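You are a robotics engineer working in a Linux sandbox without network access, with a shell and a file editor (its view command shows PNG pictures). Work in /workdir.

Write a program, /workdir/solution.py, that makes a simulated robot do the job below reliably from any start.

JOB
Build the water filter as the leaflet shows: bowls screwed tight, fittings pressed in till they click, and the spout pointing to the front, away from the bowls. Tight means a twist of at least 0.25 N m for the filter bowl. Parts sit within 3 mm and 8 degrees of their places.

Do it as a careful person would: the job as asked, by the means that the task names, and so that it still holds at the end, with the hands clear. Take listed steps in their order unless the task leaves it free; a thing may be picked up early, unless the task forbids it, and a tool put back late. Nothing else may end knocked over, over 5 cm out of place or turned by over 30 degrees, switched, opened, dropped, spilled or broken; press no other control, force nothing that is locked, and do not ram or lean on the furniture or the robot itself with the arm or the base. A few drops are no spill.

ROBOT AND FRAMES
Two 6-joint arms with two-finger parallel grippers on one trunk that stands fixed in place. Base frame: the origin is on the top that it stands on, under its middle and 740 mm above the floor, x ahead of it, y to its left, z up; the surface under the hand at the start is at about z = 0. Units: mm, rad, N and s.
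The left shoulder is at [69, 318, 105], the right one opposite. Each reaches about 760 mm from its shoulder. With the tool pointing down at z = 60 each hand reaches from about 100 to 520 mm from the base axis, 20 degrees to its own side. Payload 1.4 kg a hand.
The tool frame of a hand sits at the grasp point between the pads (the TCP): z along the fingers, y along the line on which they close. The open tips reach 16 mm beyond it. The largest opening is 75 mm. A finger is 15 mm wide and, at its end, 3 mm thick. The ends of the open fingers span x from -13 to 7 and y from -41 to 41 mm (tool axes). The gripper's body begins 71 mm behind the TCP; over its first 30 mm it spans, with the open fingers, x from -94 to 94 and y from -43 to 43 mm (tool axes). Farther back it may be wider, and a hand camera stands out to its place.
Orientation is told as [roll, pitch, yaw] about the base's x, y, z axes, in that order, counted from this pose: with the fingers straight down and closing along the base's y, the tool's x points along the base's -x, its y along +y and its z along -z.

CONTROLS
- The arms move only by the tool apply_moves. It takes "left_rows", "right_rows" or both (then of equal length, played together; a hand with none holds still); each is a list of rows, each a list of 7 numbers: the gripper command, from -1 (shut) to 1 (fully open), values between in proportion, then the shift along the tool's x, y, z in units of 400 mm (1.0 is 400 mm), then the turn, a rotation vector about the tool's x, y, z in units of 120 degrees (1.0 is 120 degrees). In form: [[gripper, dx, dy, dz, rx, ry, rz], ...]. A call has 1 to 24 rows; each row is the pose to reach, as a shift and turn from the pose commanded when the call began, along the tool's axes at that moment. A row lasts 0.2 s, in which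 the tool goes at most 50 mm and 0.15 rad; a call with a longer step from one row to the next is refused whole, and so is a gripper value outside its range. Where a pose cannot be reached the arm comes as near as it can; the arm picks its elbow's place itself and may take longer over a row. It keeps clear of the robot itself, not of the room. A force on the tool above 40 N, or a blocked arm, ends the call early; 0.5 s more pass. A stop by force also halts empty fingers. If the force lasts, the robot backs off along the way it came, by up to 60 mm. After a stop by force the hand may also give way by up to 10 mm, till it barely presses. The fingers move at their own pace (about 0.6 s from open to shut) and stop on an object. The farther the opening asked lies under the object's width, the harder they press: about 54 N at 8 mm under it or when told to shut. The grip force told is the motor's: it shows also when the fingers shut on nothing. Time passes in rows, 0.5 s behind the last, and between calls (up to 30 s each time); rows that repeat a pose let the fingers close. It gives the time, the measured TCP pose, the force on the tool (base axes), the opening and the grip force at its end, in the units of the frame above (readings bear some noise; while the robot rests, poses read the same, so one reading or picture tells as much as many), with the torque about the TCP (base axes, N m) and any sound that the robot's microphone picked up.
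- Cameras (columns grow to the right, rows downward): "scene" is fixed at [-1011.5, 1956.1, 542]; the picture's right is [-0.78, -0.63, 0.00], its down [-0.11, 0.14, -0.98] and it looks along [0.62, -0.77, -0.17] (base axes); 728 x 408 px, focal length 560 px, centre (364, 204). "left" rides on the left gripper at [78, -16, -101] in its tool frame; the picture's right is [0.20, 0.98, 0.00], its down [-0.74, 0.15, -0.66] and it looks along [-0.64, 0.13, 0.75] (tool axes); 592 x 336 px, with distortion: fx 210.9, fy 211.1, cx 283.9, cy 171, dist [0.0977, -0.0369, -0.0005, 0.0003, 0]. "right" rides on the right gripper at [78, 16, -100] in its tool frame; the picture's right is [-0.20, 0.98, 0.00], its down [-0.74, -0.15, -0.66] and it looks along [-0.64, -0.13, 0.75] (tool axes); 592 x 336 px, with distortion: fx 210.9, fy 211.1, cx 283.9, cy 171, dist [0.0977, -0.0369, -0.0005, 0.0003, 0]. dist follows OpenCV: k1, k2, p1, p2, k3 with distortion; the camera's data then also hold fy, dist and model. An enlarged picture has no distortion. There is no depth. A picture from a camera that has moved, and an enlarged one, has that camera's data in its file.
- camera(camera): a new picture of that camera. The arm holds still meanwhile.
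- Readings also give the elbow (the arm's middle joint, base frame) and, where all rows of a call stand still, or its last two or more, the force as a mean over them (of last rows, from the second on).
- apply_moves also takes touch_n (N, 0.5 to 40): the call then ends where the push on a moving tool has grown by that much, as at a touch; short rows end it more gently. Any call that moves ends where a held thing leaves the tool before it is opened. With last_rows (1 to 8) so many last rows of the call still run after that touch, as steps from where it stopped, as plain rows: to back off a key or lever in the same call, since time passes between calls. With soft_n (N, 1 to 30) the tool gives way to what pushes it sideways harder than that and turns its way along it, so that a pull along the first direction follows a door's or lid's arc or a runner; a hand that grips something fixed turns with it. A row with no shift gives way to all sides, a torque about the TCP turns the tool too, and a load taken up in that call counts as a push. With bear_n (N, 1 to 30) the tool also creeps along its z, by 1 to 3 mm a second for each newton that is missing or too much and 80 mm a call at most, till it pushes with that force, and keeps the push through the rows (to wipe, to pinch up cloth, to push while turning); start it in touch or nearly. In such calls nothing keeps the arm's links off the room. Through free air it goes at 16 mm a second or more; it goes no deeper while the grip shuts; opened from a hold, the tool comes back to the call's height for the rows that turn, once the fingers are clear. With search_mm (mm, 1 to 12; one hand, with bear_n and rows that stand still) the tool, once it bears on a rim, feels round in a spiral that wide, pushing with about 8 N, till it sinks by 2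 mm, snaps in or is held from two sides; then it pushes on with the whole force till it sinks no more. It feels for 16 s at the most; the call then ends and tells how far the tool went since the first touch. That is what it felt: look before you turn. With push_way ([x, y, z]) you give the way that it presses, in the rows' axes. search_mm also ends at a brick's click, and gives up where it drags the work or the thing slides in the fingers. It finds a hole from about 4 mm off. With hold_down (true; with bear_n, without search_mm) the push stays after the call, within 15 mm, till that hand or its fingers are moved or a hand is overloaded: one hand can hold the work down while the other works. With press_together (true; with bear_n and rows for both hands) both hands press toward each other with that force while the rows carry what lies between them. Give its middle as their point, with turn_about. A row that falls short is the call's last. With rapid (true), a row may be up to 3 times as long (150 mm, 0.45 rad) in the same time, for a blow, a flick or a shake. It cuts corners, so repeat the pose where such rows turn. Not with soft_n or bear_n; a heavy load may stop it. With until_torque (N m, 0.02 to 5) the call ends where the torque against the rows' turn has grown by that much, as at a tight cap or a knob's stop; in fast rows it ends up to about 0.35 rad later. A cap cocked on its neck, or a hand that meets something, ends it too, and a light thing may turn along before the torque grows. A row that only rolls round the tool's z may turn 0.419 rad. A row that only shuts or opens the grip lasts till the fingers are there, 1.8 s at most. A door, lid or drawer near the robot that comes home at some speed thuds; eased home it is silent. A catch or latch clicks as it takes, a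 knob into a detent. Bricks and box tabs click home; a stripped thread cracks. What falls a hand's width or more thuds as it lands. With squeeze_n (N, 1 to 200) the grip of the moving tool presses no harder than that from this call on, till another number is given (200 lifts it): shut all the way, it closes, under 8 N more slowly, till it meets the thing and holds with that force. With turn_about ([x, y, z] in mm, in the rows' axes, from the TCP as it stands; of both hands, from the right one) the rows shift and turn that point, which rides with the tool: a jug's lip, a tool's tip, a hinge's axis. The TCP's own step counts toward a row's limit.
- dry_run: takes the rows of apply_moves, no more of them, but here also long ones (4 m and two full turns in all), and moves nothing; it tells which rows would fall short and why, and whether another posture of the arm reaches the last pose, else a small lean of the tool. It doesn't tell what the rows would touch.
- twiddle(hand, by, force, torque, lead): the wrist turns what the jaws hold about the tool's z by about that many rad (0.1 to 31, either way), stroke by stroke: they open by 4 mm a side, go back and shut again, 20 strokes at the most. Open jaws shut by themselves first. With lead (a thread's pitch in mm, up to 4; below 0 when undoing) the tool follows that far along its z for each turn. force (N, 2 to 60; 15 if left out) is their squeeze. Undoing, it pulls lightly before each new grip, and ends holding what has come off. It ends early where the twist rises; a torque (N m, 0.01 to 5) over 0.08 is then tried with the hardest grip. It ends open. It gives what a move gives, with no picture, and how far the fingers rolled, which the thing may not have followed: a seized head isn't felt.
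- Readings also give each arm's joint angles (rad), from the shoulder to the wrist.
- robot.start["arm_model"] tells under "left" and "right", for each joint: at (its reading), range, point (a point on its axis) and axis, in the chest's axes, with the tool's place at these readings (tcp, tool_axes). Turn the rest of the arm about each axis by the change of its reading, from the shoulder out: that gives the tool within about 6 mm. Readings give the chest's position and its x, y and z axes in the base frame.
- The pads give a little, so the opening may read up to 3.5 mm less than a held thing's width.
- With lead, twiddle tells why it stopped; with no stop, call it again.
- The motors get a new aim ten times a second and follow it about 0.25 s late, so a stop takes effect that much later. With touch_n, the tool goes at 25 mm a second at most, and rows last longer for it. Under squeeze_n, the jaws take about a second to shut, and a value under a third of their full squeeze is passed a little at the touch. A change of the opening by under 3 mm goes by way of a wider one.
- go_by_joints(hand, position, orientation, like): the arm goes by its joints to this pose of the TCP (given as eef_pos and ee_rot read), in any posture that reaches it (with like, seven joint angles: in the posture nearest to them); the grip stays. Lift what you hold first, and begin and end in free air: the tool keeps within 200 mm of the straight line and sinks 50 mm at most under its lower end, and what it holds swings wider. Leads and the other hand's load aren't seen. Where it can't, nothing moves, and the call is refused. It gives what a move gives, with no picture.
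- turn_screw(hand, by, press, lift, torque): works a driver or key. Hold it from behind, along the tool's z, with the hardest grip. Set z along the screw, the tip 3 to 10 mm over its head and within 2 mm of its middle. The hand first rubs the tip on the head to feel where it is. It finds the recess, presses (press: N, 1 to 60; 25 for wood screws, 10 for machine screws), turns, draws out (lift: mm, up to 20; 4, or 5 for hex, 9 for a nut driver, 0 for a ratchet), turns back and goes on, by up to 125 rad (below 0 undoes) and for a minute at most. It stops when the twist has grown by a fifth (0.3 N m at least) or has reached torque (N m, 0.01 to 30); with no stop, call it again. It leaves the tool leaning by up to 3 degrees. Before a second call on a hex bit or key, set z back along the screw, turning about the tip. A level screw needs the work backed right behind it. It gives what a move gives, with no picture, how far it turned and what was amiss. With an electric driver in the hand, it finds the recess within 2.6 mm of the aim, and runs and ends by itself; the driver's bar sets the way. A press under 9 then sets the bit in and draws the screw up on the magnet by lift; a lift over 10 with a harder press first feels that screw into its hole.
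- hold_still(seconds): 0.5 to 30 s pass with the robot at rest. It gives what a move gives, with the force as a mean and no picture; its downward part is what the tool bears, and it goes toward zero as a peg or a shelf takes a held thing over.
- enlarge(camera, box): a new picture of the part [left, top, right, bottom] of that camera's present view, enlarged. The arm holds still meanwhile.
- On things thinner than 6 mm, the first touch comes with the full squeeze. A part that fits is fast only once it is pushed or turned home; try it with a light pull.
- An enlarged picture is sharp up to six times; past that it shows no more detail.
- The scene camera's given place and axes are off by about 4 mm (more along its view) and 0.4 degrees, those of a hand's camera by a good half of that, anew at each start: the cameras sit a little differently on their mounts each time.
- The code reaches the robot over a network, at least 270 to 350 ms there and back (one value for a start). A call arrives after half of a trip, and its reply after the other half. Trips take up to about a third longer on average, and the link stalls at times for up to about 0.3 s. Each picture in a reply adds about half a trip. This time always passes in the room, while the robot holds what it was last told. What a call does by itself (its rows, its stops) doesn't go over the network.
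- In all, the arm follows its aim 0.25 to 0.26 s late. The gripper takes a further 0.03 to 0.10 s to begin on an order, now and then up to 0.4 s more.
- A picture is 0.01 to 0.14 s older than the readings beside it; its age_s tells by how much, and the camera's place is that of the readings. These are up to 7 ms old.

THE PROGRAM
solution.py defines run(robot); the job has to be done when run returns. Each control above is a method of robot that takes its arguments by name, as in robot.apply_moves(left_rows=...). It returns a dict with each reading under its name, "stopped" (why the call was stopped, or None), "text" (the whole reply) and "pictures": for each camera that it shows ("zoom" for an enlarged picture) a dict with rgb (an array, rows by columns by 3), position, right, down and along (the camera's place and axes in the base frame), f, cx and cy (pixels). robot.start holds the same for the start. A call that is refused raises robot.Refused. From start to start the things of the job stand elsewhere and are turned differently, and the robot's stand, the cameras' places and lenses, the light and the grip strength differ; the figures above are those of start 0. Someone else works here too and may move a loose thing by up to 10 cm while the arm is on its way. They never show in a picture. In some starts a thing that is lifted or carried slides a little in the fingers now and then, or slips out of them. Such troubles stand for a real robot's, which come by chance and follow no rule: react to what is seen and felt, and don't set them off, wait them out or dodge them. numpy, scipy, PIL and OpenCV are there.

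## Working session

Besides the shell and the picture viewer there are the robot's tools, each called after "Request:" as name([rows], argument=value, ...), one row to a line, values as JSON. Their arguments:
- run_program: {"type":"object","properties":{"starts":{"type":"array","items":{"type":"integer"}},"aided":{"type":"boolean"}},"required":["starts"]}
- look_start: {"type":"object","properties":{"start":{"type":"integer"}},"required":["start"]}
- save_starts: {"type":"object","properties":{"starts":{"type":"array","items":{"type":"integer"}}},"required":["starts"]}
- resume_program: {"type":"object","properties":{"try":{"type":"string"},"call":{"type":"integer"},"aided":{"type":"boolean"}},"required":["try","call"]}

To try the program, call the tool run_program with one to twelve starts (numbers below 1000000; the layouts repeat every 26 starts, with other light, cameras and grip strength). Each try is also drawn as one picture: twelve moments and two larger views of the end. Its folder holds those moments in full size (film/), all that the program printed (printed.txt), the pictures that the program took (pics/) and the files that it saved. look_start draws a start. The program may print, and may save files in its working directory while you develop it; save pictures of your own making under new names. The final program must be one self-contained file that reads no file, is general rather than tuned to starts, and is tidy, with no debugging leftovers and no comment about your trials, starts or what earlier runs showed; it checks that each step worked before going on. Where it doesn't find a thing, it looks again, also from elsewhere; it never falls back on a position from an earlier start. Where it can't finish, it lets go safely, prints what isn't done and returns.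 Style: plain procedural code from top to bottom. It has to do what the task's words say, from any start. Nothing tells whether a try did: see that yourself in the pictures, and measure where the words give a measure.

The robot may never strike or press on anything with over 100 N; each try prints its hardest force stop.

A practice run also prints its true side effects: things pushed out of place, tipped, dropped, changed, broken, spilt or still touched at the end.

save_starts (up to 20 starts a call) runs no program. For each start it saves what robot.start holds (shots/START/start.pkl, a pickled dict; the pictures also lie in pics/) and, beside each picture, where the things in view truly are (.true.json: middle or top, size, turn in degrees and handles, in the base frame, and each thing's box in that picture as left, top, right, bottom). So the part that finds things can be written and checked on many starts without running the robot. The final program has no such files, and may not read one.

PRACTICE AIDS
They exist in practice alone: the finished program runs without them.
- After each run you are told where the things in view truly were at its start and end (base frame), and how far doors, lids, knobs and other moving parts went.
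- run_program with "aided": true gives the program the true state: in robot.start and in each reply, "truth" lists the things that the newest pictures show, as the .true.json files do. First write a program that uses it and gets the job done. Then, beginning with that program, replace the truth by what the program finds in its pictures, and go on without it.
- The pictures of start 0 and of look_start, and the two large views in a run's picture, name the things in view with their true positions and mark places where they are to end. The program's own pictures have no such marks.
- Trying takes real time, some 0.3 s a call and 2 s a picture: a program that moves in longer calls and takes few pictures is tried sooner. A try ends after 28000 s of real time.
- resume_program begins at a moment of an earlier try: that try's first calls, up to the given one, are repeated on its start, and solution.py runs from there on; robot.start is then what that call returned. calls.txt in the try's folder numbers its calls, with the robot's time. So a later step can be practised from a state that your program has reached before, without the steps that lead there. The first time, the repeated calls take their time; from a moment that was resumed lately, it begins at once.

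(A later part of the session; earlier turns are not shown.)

```bash
cd /workdir && ls && wc -l src/*.py dev/*.py && cat build.sh && cat src/a_head.py src/b_shapes.py src/c_arm.py
```

```text
D.py
build.sh
cal1.py
cal2.py
cal3.py
cal4.py
dev
exp1.py
exp2.py
exp3.py
exp4.py
exp5.py
kin0.py
lib0.py
montage.py
pics
rect.py
rep.py
runs
shots
solution.py
src
start0
survey.py
t.py
t10.py
t2.py
t3.py
t4.py
t5.py
t6.py
t7.py
t8.py
t9.py
tmp
tr.sh
trace.txt
vis0.py
vw.py
    85 src/a_head.py
    73 src/b_shapes.py
    96 src/c_arm.py
   131 src/d_clear.py
   184 src/e_move.py
   194 src/f_see.py
   195 src/g_survey.py
   272 src/h_find.py
   167 src/i_plan.py
   233 src/j_work.py
    72 src/k_screw.py
   202 src/z_run.py
    28 dev/close.py
    85 dev/common.py
    34 dev/m1.py
    10 dev/m2.py
    35 dev/m3.py
    12 dev/survey.py
    94 dev/trace.py
  2202 total
#!/bin/bash
cd /workdir; cat src/*.py "$@" > solution.py; python3 -c "import solution"
"""Builds the water filter as its leaflet shows.

Order: nipple and knobs, seal rings, cartridges, bowls, spout. The arms first calibrate themselves on
the filter base, whose shape is known. All places are then measured with the hand cameras, by fitting
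the outlines of the parts to the pictures. Units: mm, rad, N. Poses are 4 x 4 matrices.
"""
import itertools

import cv2
import numpy as np
from scipy import ndimage
from scipy.sparse.csgraph import dijkstra
from scipy.spatial import KDTree
from scipy.spatial.transform import Rotation

DEG = np.pi / 180
SIDE = {"left": 1, "right": -1}
ARMS = {}
WORLD = {}
RANDOM = np.random.default_rng(0)


class Trouble(Exception):
    """A step didn't work."""


# ---------------------------------------------------------------- poses

def pose(turn=np.eye(3), place=(0, 0, 0)):
    turn, place = np.asarray(turn, float), np.asarray(place, float)
    out = np.zeros(np.broadcast_shapes(turn.shape[:-2], place.shape[:-1]) + (4, 4))
    out[..., :3, :3], out[..., :3, 3], out[..., 3, 3] = turn, place, 1
    return out


def shift(x, y, z):
    return pose(place=np.stack(np.broadcast_arrays(x, y, z), -1))


def about(axis, angle):
    """Turn about the x, y or z axis (0, 1, 2)."""
    i, j = (axis + 1) % 3, (axis + 2) % 3
    out = np.zeros(np.shape(angle) + (4, 4)) + np.eye(4)
    out[..., i, i] = out[..., j, j] = np.cos(angle)
    out[..., j, i], out[..., i, j] = np.sin(angle), -np.sin(angle)
    return out


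def inv(frame):
    return np.linalg.inv(frame)


def place(frame, points):
    return np.asarray(points) @ np.swapaxes(frame[..., :3, :3], -1, -2) + (
        frame[..., None, :3, 3] if frame.ndim > 2 else frame[:3, 3])


def from_six(six):
    return pose(cv2.Rodrigues(np.array(six[3:], float))[0], six[:3])


def to_six(frame):
    return np.r_[frame[:3, 3], Rotation.from_matrix(frame[:3, :3]).as_rotvec()]


def unit(vector):
    return vector / np.linalg.norm(vector, axis=-1, keepdims=True)


def frame_along(start, end):
    """A frame at start whose z points to end."""
    z = unit(np.subtract(end, start, dtype=float))
    x = unit(np.cross(np.eye(3)[np.abs(z).argmin()], z))
    return pose(np.stack([x, np.cross(z, x), z], 1), start)


def spin_of(frame):
    """A pose's turn about z."""
    return np.arctan2(frame[1, 0] - frame[0, 1], frame[0, 0] + frame[1, 1])


def on_table(frame):
    return shift(*frame[:2, 3], 0) @ about(2, spin_of(frame))


# ---------------------------------------------------------------- shapes
# A shape is a list of (lathe, pose). A lathe is a turned body about z: its outer and inner profile as
# (radius, height), and the circles that show as edges in a picture.

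def lathe(outer, inner=(), circles=None):
    return {"outer": np.array(outer, float), "inner": np.array(inner, float),
            "circles": list(outer) + list(inner) if circles is None else circles}


def tube(points, radius):
    return [(lathe([(radius, 0), (radius, np.linalg.norm(np.subtract(b, a)))], circles=[]), frame_along(a, b))
            for a, b in zip(points, points[1:])]


def moved(frame, shape):
    return [(body, frame @ at) for body, at in shape]


STEM = [(3.6, 0), (5, 1.5), (5, 12)]
BEND = np.arange(0, 91, 30) * DEG
HOOK = ([(0, 0, 44.5)] + [(0, -22 + 22 * np.cos(a), 103 + 22 * np.sin(a)) for a in BEND]
        + [(0, -38.4 - 12.8 * np.sin(a), 112.2 + 12.8 * np.cos(a)) for a in BEND] + [(0, -51.2, 98)])
SHAPES = {
    "knob": [(lathe(STEM + [(12, 12.01), (12.85, 12.85), (13.1, 31), (11, 33)],
                    circles=[(3.6, 0), (12.85, 12.85), (13.1, 31), (11, 33)]), pose())],
    "nipple": [(lathe(STEM + [(10.4, 12.01), (10.4, 21.25), (8.07, 21.26), (8.07, 42.1), (6.45, 46)],
                      circles=[(3.6, 0), (10.4, 12), (10.4, 21.25), (8.2, 36.65), (8.2, 38.8), (6.45, 46), (4, 46)]),
                pose())],
    "ring": [(lathe([(27.55, 0), (27.55, 4.5)], [(23.75, 0), (23.75, 4.5)]), pose())],
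    "cartridge": [(lathe([(17.9, 0), (17.9, 85)], [(9.7, 0), (7.6, 2), (7.6, 83), (9.7, 85)],
                         [(18, 0), (18, 6.7), (18, 78.3), (18, 85), (7.6, 2), (7.6, 83)]), pose())],
    "bowl": [(lathe([(27.3, 0), (27.3, 11.8)], [(23.6, 0), (23.6, 11.8)]), pose()),
             (lathe([(27, 101.1), (27, 104), (24, 107)]), pose())],
    "spout": [(lathe(STEM + [(13.6, 12.01), (13.6, 36.5), (6, 44.5)], circles=[(13.6, 12), (13.6, 36.5), (6, 44.5)]), pose()),
              (lathe([(6, 0), (6, 0.1)], circles=[(6, 0)]), shift(*HOOK[-1]))] + tube(HOOK, 6),
}
# Cylinders that enclose each kind of part: (start, end, radius).
HULLS = {
    "knob": [((0, 0, 0), (0, 0, 12), 5), ((0, 0, 12), (0, 0, 33), 13)],
    "nipple": [((0, 0, 0), (0, 0, 12), 5), ((0, 0, 12), (0, 0, 21), 10.5), ((0, 0, 21), (0, 0, 46), 8.3)],
    "ring": [((0, 0, 0), (0, 0, 4.5), 27.5)],
    "cartridge": [((0, 0, 0), (0, 0, 85), 18)],
    "bowl": [((0, 0, 0), (0, 0, 107), 27.5)],
    "spout": [((0, 0, 0), (0, 0, 12), 5), ((0, 0, 12), (0, 0, 41), 13.6)]
    + [(HOOK[a], HOOK[b], 6) for a, b in ((0, 2), (2, 4), (4, 6), (6, 9))],
}

# The filter base: x runs from IN to OUT, the ports are on the side of -y, z = 0 is the table.
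DECK, PORT_TOP, HEAD_TOP, PEG_TOP, CARTRIDGE_TOP = 34.2, 47.7, 52.2, 72.0, 137.2
PORTS = [(x, -40) for x in (-132, -44, 44, 132)]
HEADS = [(x, 22) for x in (-88, 0, 88)]
PORT = lathe([(10.8, DECK), (10.8, PORT_TOP)], [(5.15, DECK), (5.15, PORT_TOP - 0.6), (6.2, PORT_TOP)],
             [(10.8, DECK), (10.8, PORT_TOP), (5.15, PORT_TOP - 0.6)])
HEAD = lathe([(23, DECK), (23, 49.4), (20.6, HEAD_TOP), (7, HEAD_TOP + 0.01), (7, 69), (5, PEG_TOP)],
             circles=[(23, DECK), (23, 49.4), (20.6, HEAD_TOP), (7, HEAD_TOP), (5, PEG_TOP)])
BASE = [(PORT, shift(x, y, 0)) for x, y in PORTS] + [(HEAD, shift(x, y, 0)) for x, y in HEADS]

# The parts in the leaflet's order: name, kind, colour, seat on the base.
STEPS = [("hose nipple", "nipple", "orange", shift(*PORTS[0], PORT_TOP - 12)),
         ("blue knob", "knob", "blue", shift(*PORTS[1], PORT_TOP - 12)),
         ("red knob", "knob", "red", shift(*PORTS[2], PORT_TOP - 12))]
STEPS += [(f"seal ring {i + 1}", "ring", "red", shift(*HEADS[i], DECK)) for i in range(3)]
STEPS += [(f"{name} cartridge", "cartridge", colour, shift(*head, HEAD_TOP)) for name, colour, head in
          zip(("sediment", "carbon", "ceramic"), ("white", "black", "orange"), HEADS)]
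STEPS += [(f"bowl {i + 1}", "bowl", "blue", shift(*HEADS[i], DECK + 4.5)) for i in range(3)]
STEPS += [("spout", "spout", "chrome", shift(*PORTS[3], PORT_TOP - 12))]


def assembly():
    """The shape of the base with the parts that are on it so far."""
    return BASE + [piece for part in WORLD["fitted"] for piece in moved(part["seat"], SHAPES[part["kind"]])]


# ---------------------------------------------------------------- the arms' geometry
# Joint angles: base, shoulder, elbow, wrist pitch, wrist swing, roll; signed alike for both arms.

LOW = np.array([-2.4, -1.535, 0.40, -1.535, -1.535, -2.059])
HIGH = np.array([2.4, 2.059, 3.0, 1.535, 1.535, 2.059])
MIDDLE = np.array([0, 0.5, 1.3, 1.0, 0, 0])
HOME = np.array([0, 0.44, 1.29, 1.42, 0, 0])
STIFFNESS = np.array([80, 80, 80, 10, 10, 10]) * 1000.0
FRICTION = np.array([0.42, 0.25, 0.92, 0.8, 0.62, 0.68]) * DEG
LEAST_MOVE = np.array([0.4, 0.6, 0.6, 0.9, 0.9, 0.9]) * DEG
BASE_PLAY = 0.18 * DEG
DOWN = about(1, np.pi)
FULL_OPENING = 75.0


def links(hand, q):
    """The frame of each joint and, last, of the tool."""
    q = np.moveaxis(np.asarray(q), -1, 0)
    base = shift(60, 300 * SIDE[hand], 105) @ about(2, q[0])
    shoulder = base @ shift(20, 0, 0) @ about(1, q[1])
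    elbow = shoulder @ shift(0, 0, 264) @ about(1, q[2] - np.pi / 2)
    pitch = elbow @ shift(245, 0, 60) @ about(1, q[3] - np.pi / 2)
    swing = pitch @ shift(0, 0, -74) @ about(0, q[4])
    roll = swing @ about(2, q[5])
    return base, shoulder, elbow, pitch, swing, roll, roll @ DOWN @ shift(44, 0, 166.3)


def solve_joints(hand, tool):
    """Joint angles for a tool pose; NaN where the arm is too short."""
    wrist = tool @ shift(-44, 0, -166.3)
    x, y, z = np.moveaxis(wrist[..., :3, 3] - [60, 300 * SIDE[hand], 105], -1, 0)
    heading = np.arctan2(y, x)
    m = about(2, -heading) @ tool @ DOWN
    pitch = np.arctan2(m[..., 0, 2], m[..., 2, 2])
    out, up = np.hypot(x, y) - 20 + 74 * np.sin(pitch), z + 74 * np.cos(pitch)
    forearm = np.hypot(245, 60)
    cosine = (out ** 2 + up ** 2 - 264 ** 2 - forearm ** 2) / (2 * 264 * forearm)
    bend = np.arccos(np.where(np.abs(cosine) <= 1, cosine, np.nan))
    shoulder = np.arctan2(out, up) - np.arctan2(forearm * np.sin(bend), 264 + forearm * cosine)
    elbow = bend + np.arctan2(60, 245)
    return np.stack([heading, shoulder, elbow, pitch + np.pi - shoulder - elbow,
                     -np.arcsin(np.clip(m[..., 1, 2], -1, 1)), np.arctan2(m[..., 1, 0], m[..., 1, 1])], -1)


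def jacobian(hand, q, point):
    """How a point that rides with the tool moves, and how the tool turns, for each joint."""
    frames = links(hand, q)
    axes = np.array([frame[:3, axis] for frame, axis in zip(frames, (2, 1, 1, 1, 0, 2))])
    return np.vstack([np.cross(axes, [point - frame[:3, 3] for frame in frames[:6]]).T, axes.T])


# The readings are not the truth. Each arm's error is: joint offsets, joint gains, a shift and turn of
# its foot, a shift and turn of its camera. Plans are made in true terms, orders in the readings' terms.
ERROR_SPREAD = np.r_[[2.5 * DEG] * 6, [0.01] * 6, [15] * 3, [0.2 * DEG] * 3, [2.5] * 3, [0.25 * DEG] * 3]


def true_joints(error, read):
    return read + error[:6] + error[6:12] * (read - MIDDLE)


def read_joints(hand, q):
    error = ARMS[hand]["error"]
    return (q - error[:6] + error[6:12] * MIDDLE) / (1 + error[6:12])


def foot(hand):
    return from_six(ARMS[hand]["error"][12:18])


def camera_mount(hand):
    return from_six(ARMS[hand]["error"][18:]) @ ARMS[hand]["mount"]


def tool_at(hand, q):
    return foot(hand) @ links(hand, q)[-1]


def joints_for(hand, tool):
    return solve_joints(hand, inv(foot(hand)) @ tool)


def joints_now(hand):
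    arm = ARMS[hand]
    return true_joints(arm["error"], arm["read"] + arm["play"])


def tool_now(hand):
    return tool_at(hand, joints_now(hand))


def joint_room(hand, q):
    """Distance to the nearest joint limit; negative where the pose is out of reach."""
    read = read_joints(hand, q)
    return np.nan_to_num(np.minimum(read - LOW, HIGH - read).min(-1), nan=-1.0)
```

```bash
cd /workdir && cat src/d_clear.py src/e_move.py
```

```text
# ---------------------------------------------------------------- clearance
# The arm is a set of balls. An obstacle is (pose of its middle, half sizes, round or not, slack); slack
# is credited to things that the fingers are meant to come close to.

def finger_balls():
    balls = []
    for z, back, thickness in ((14.5, -3, 3), (8, -10, 4.5), (0, -18, 6), (-10, -27, 7.5), (-22, -38, 11),
                               (-35, -50, 15), (-48, -76, 19), (-61, -94, 22)):
        r = thickness / 2
        count = int(np.clip((7 - back) / (1.5 * thickness), 2, 5))
        balls += [(x, r, z, r) for x in np.linspace(back + r, 7 - r, count)]
    return np.array(balls)


FINGER = finger_balls()
PALM = np.array([(x, y, -72, 15) for x in (-82, -57, -32, -7) for y in (-26, 0, 26)]
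                + [(-44, 0, z, 30) for z in (-105, -135, -165)] + [(-85, 0, -95, 15)])


def hand_balls(hand, opening):
    side = -SIDE[hand]
    finger = FINGER + [0, opening / 2, 0, 0]
    camera = [(x, side * x / 5, -118 + x / 10, 7) for x in (0, 20, 40, 60)] + [(84, side * 17, -108, 17)]
    return np.vstack([finger, finger * [1, -1, 1, 1], PALM, camera])


def part_balls(kind, frame):
    """Balls that stand for a part: along the axis of thin pieces, round the rims of thick ones."""
    balls = []
    for start, end, radius in HULLS[kind]:
        length = np.linalg.norm(np.subtract(end, start))
        r = min(radius, length / 2, 8)
        turns = np.arange(0, 360, 45) * DEG if radius > 1.5 * r else [0]
        wide = radius - r if radius > 1.5 * r else 0
        points = [(wide * np.cos(a), wide * np.sin(a), z) for a in turns
                  for z in np.linspace(r, length - r, int(length / (3 * r + wide)) + 1 + (length > 2 * r))]
        balls += [(*p, r if wide else radius) for p in place(frame @ frame_along(start, end), points)]
    return np.array(balls)


def rod(start, end, radius, slack=0):
    half = np.linalg.norm(np.subtract(end, start)) / 2
    return frame_along(start, end) @ shift(0, 0, half), (radius, radius, half), True, slack


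def block(frame, half, slack=0):
    return frame, half, False, slack


def part_rods(kind, frame, slack=0):
    return [rod(place(frame, a), place(frame, b), radius, slack) for a, b, radius in HULLS[kind]]


def distances(points, obstacle):
    frame, half, is_round, slack = obstacle
    local = np.abs((points - frame[:3, 3]) @ frame[:3, :3])
    if is_round:
        a, b = np.hypot(local[..., 0], local[..., 1]) - half[0], local[..., 2] - half[2]
        return np.hypot(np.maximum(a, 0), np.maximum(b, 0)) + np.minimum(np.maximum(a, b), 0) + slack
    over = local - half
    return np.linalg.norm(np.maximum(over, 0), axis=-1) + np.minimum(over.max(-1), 0) + slack


def feet_obstacles():
    """The mast and both arms' feet."""
    out = [rod((0, 0, 0), (0, 0, 48), 52), rod((0, 0, 0), (0, 0, 100), 42), rod((0, 0, 90), (-165, 0, 570), 22)]
    for y in (-300, 300):
        out += [block(shift(60, y, 0), (38, 102, 8)), rod((60, y, 0), (60, y, 80), 42)]
    return out


def other_hand(hand):
    return "left" if hand == "right" else "right"


def robot_obstacles(hand):
    """The robot's own parts that an arm can hit."""
    other = other_hand(hand)
    frames = [foot(other) @ frame for frame in links(other, joints_now(other))]
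    shoulder, elbow, pitch, swing, tool = (frames[i] for i in (1, 2, 3, 4, 6))
    return feet_obstacles() + [rod(place(shoulder, (0, 0, -40)), place(shoulder, (0, 0, 305)), 45),
                               rod(place(elbow, (-30, 0, 50)), place(pitch, (0, 0, 0)), 45),
                               rod(place(pitch, (0, 0, 40)), place(swing, (0, 0, -40)), 85),
                               block(tool @ shift(0, 0, -75), (105, 65, 95))]


def base_obstacles(slack=0):
    base = WORLD["base"]
    if base is None:
        return []
    out = [block(base, (155, 60, DECK), slack)]
    for spots, top, radius in ((PORTS, PORT_TOP, 11), (HEADS, HEAD_TOP, 23), (HEADS, PEG_TOP, 7)):
        out += [rod(place(base, (x, y, 0)), place(base, (x, y, top)), radius, slack / 2) for x, y in spots]
    for part in WORLD["fitted"]:
        out += part_rods(part["kind"], base @ part["seat"], slack / 2 if part["kind"] == "ring" else 0)
    return out


def thing_obstacles(skip=None, slack=0):
    """All that stands on the table. With slack, the hand may come close to low and flat things."""
    out = [block(shift(300, 0, -500), (3000, 3000, 500), slack)] + base_obstacles(slack)
    out += [block(frame, half, slack if half[2] < 20 else 0) for frame, half, _, _ in WORLD["fixtures"]]
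    return out + [piece for part in WORLD["loose"] if part is not skip for piece in part_rods(part["kind"], part["pose"])]


def clearance(hand, q, opening, obstacles, load=None, limit=40.0):
    """For each posture, the least distance of the arm and its load to the obstacles and to itself."""
    q = np.atleast_2d(q)
    _, shoulder, elbow, pitch, swing, _, tool = (foot(hand) @ frame for frame in links(hand, q))
    balls = hand_balls(hand, opening)
    balls = balls if load is None else np.vstack([balls, load])
    near = place(tool, balls[:, :3])
    local = place(inv(shoulder), near)
    own = np.linalg.norm(local - np.clip(local, [0, 0, 0], [0, 0, 264]), axis=-1) - 42 - balls[:, 3]
    least = np.minimum(own.min(1), limit)
    points = np.concatenate([near, place(swing, [(55, 0, 0)]), place(pitch, [(0, 0, 0), (45, 0, -35)]),
                             place(elbow, [(x, 0, 55) for x in (0, 60, 120, 180)]),
                             place(shoulder, [(0, 0, z) for z in (140, 200, 264)])], 1)
    radii = np.r_[balls[:, 3], 36, 42, 30, [38] * 4, 38, 42, 45]
    low, high = (points - radii[:, None]).min((0, 1)), (points + radii[:, None]).max((0, 1))
    for obstacle in obstacles:
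        frame, half = obstacle[:2]
        reach = np.abs(frame[:3, :3]) @ half + limit
        close = (np.abs(points - frame[:3, 3]) < reach + radii[:, None]).all(-1) if (
            (frame[:3, 3] + reach > low) & (frame[:3, 3] - reach < high)).all() else None
        if close is not None and close.any():
            rows, columns = np.nonzero(close)
            np.minimum.at(least, rows, distances(points[close], obstacle) - radii[columns])
    return least


# ---------------------------------------------------------------- moving

def take_readings(reply):
    for hand, arm in ARMS.items():
        turn = Rotation.from_euler("xyz", reply[f"{hand}_ee_rot"]).as_matrix()
        read = solve_joints(hand, pose(turn @ DOWN[:3, :3], reply[f"{hand}_eef_pos"]))
        if np.isnan(read).any():
            angles, side = np.delete(reply[f"{hand}_joint angles"], 2), SIDE[hand]
            read = (angles - [0, 0, 0, 0, np.pi / 2, 0]) * [-side, 1, 1, 1, side, side]
        arm["play"][0] = np.clip(arm["play"][0] - (read - arm.get("read", read))[0], -BASE_PLAY, BASE_PLAY)
        arm.update(read=read, width=reply[f"{hand}_width"], force=np.array(reply[f"{hand}_force"]),
                   moment=np.array(reply[f"{hand}_moment"]))
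    WORLD["heard"] += " ".join(line for line in reply["text"].splitlines() if line.startswith("heard"))


def steps_needed(poses, step, turn):
    change = inv(poses[:-1]) @ poses[1:]
    turns = np.arccos(np.clip((np.trace(change[:, :3, :3], axis1=1, axis2=2) - 1) / 2, -1, 1))
    return np.maximum(np.linalg.norm(change[:, :3, 3], axis=1) / step, turns / turn)


def send(hand, orders, rest=2, **options):
    """Plays a list of motor aims, then stands still for some rows. Raises Trouble if the call is stopped."""
    arm = ARMS[hand]
    aims = [arm["order"]]
    for order in np.clip(orders, LOW - [0, 0, 0.1, 0, 0, 0], HIGH):
        between = np.linspace(aims[-1], order, 9)
        count = int(8 * steps_needed(links(hand, between)[-1], 46, 0.14).max()) + 1
        aims += list(np.linspace(aims[-1], order, count + 1)[1:])
    aims = aims[1:] + [aims[-1]] * rest
    for first in range(0, len(aims), 24):
        batch = np.array(aims[first:first + 24])
        changes = inv(links(hand, arm["order"])[-1]) @ links(hand, batch)[-1]
        rows = [[arm["grip"], *(to_six(change) / np.repeat([400, 120 * DEG], 3)).tolist()] for change in changes]
        reply = WORLD["robot"].apply_moves(**{f"{hand}_rows": rows}, **options)
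        take_readings(reply)
        arm["order"] = batch[-1]
        if reply["stopped"]:
            arm["order"], arm["lost"], ARMS[other_hand(hand)]["lost"] = arm["read"].copy(), True, True
            raise Trouble(f"the {hand} arm was stopped: {reply['stopped']}")


def renew_order(hand):
    """Rows count from the last order, which a stop leaves unknown: gives one in absolute terms."""
    arm = ARMS[hand]
    tool = links(hand, arm["order"])[-1]
    turn = Rotation.from_matrix((tool @ DOWN)[:3, :3]).as_euler("xyz")
    arm["lost"] = False
    try:
        take_readings(WORLD["robot"].go_by_joints(hand=hand, position=tool[:3, 3].tolist(), orientation=turn.tolist()))
    except WORLD["robot"].Refused:
        arm["lost"] = True


def friction(hand, q):
    """How far each joint trails its motor's aim. At the shoulder that grows with the arm's reach."""
    shoulder, _, wrist = links(hand, q)[1:4]
    return FRICTION + [0, 0.0031 * DEG * np.linalg.norm((wrist - shoulder)[:2, 3]), 0, 0, 0, 0]


def follow(hand, path, push=0, rest=2, learn=0.8, **options):
    """Moves through true joint angles. Each motor is led by its friction, by its last seen sag, and by
    the deflection that a wanted push (joint torques) needs."""
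    arm = ARMS[hand]
    first = last = joints_now(hand)
    orders = []
    for q in path:
        going = np.abs(q - last) > 0.04 * DEG
        arm["way"] = np.where(going, np.sign(q - last), 0.5 * arm["way"])
        lead = arm["way"] * friction(hand, q)
        play = np.r_[BASE_PLAY * arm["way"][0] if going[0] else -arm["play"][0], np.zeros(5)]
        orders.append(read_joints(hand, q) + play + lead + arm["sag"] + push / STIFFNESS)
        last = np.where(going, q, last)
    send(hand, orders, rest, **options)
    if learn:
        sag = np.clip(arm["order"] - arm["read"] - lead, -1.5 * DEG, 1.5 * DEG)
        arm["sag"] = arm["sag"] + going * learn * (sag - arm["sag"])


def miss(hand, goal, tip):
    """How far a point of the tool's frame is from where the goal pose would put it."""
    return place(goal, tip) - place(tool_now(hand), tip)


def settle(hand, goal, back, within, tip=(0, 0, 8), tries=6):
    """Works the tool onto a pose in free air. The joints stick in small moves, so it comes from the same
    way back each time, till it is within the tolerances along the room's axes."""
    arm, q = ARMS[hand], reachable(hand, goal)
    away = reachable(hand, pose(place=back) @ goal) - q
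    away = np.where(away < 0, -1, 1) * np.maximum(np.abs(away), LEAST_MOVE)
    for turn in range(tries):
        if np.linalg.norm(miss(hand, goal, tip) / within) < 1 + 0.15 * turn:
            return
        follow(hand, q + np.outer([1, 1.1, 0.6, 0.25, 0], away), learn=0.6 if turn else 0.9)
        arm["play"][0] = -BASE_PLAY * arm["way"][0]


def reachable(hand, tools):
    q = joints_for(hand, tools)
    if np.min(joint_room(hand, q)) < -0.02:
        raise Trouble(f"a pose is out of the {hand} arm's reach")
    return q


def straight(start, end, step=12.0):
    six = to_six(inv(start) @ end)
    count = int(max(np.linalg.norm(six[:3]) / step, np.linalg.norm(six[3:]) / (step / 200))) + 1
    return np.array([start @ from_six(six * k / count) for k in range(1, count + 1)])


def glide(hand, goal, step=12.0, **options):
    follow(hand, reachable(hand, straight(tool_now(hand), goal, step)), **options)


def set_opening(hand, opening, **options):
    arm = ARMS[hand]
    arm["grip"] = float(np.clip(2 * opening / FULL_OPENING - 1, -1, 1))
    send(hand, [arm["order"]], rest=3, **options)


def load_balls(hand):
    held = ARMS[hand]["held"]
    return None if held is None else part_balls(held["kind"], held["in_hand"])


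def travel(hand, goal, opening=None):
    """Goes to true joint angles by a way that keeps clear of everything known."""
    arm = ARMS[hand]
    start, load = joints_now(hand), load_balls(hand)
    wide = max(arm["width"], opening or 0)
    obstacles = thing_obstacles() + robot_obstacles(hand)
    ends = np.array([start, goal])
    at_ends = clearance(hand, ends, wide, obstacles, load)
    end_points = tool_at(hand, ends)[:, :3, 3]
    lifts = shift(0, 0, np.array([20, 45, 80, 130]))[:, None] @ tool_at(hand, ends)
    raised = ends[RANDOM.integers(2, size=90)] + RANDOM.normal(size=(90, 6)) * [0.15, 0.3, 0.25, 0.3, 0.2, 0.3]
    raised += RANDOM.random((90, 1)) * [0, -0.6, -0.1, -0.3, 0, 0]
    upright = np.array([(q[0], -0.2, 1.3, 1.0, 0, q[5]) for q in ends])
    nodes = np.vstack([ends, joints_for(hand, lifts).reshape(-1, 6), upright, raised])
    nodes = nodes[np.r_[True, True, joint_room(hand, nodes[2:]) > 0.02]]

    def is_clear(q, margin):
        away = np.linalg.norm(tool_at(hand, q)[:, None, :3, 3] - end_points, axis=-1)
        needed = np.minimum(margin, (np.minimum(at_ends, margin) - 3 + 0.12 * away).min(1))
        return clearance(hand, q, wide, obstacles, load) >= needed

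    for margin in (28, 15, 7):
        free = nodes[np.r_[True, True, is_clear(nodes[2:], margin)]]
        cost = np.linalg.norm((free[:, None] - free) * [450, 400, 350, 240, 170, 100], axis=-1) + 25
        checked = set()
        for _ in range(150):
            length, before = dijkstra(cost, indices=1, return_predecessors=True)
            if not np.isfinite(length[0]):
                break
            route = [0]
            while route[-1] != 1:
                route.append(before[route[-1]])
            legs = list(zip(route, route[1:]))
            for a, b in (leg for leg in legs if leg not in checked):
                if not is_clear(np.linspace(free[a], free[b], int(cost[a, b] / 12) + 2), margin).all():
                    cost[a, b] = cost[b, a] = np.inf
                    break
                checked.add((a, b))
            else:
                if opening is not None:
                    arm["grip"] = 2 * opening / FULL_OPENING - 1
                for a, b in legs:
                    fine = np.linspace(free[a], free[b], 21)
                    count = int(20 * steps_needed(links(hand, fine)[-1], 40, 0.13).max()) + 1
                    eased = np.r_[np.arange(1, count) / count, 1 - 0.4 / count, 1]
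                    follow(hand, free[a] + eased[:, None] * (free[b] - free[a]), rest=3 if b == 1 else 0, learn=0.8 * (b == 1))
                if arm["lost"]:
                    renew_order(hand)
                return
    raise Trouble(f"no clear way for the {hand} arm")


def park(hand):
    """Raises an arm out of the other's way."""
    goal = np.array([0.9 * SIDE[hand], -0.2, 1.3, 1.0, 0, 0])
    if np.abs(joints_now(hand) - goal).max() > 0.15:
        travel(hand, goal)
```

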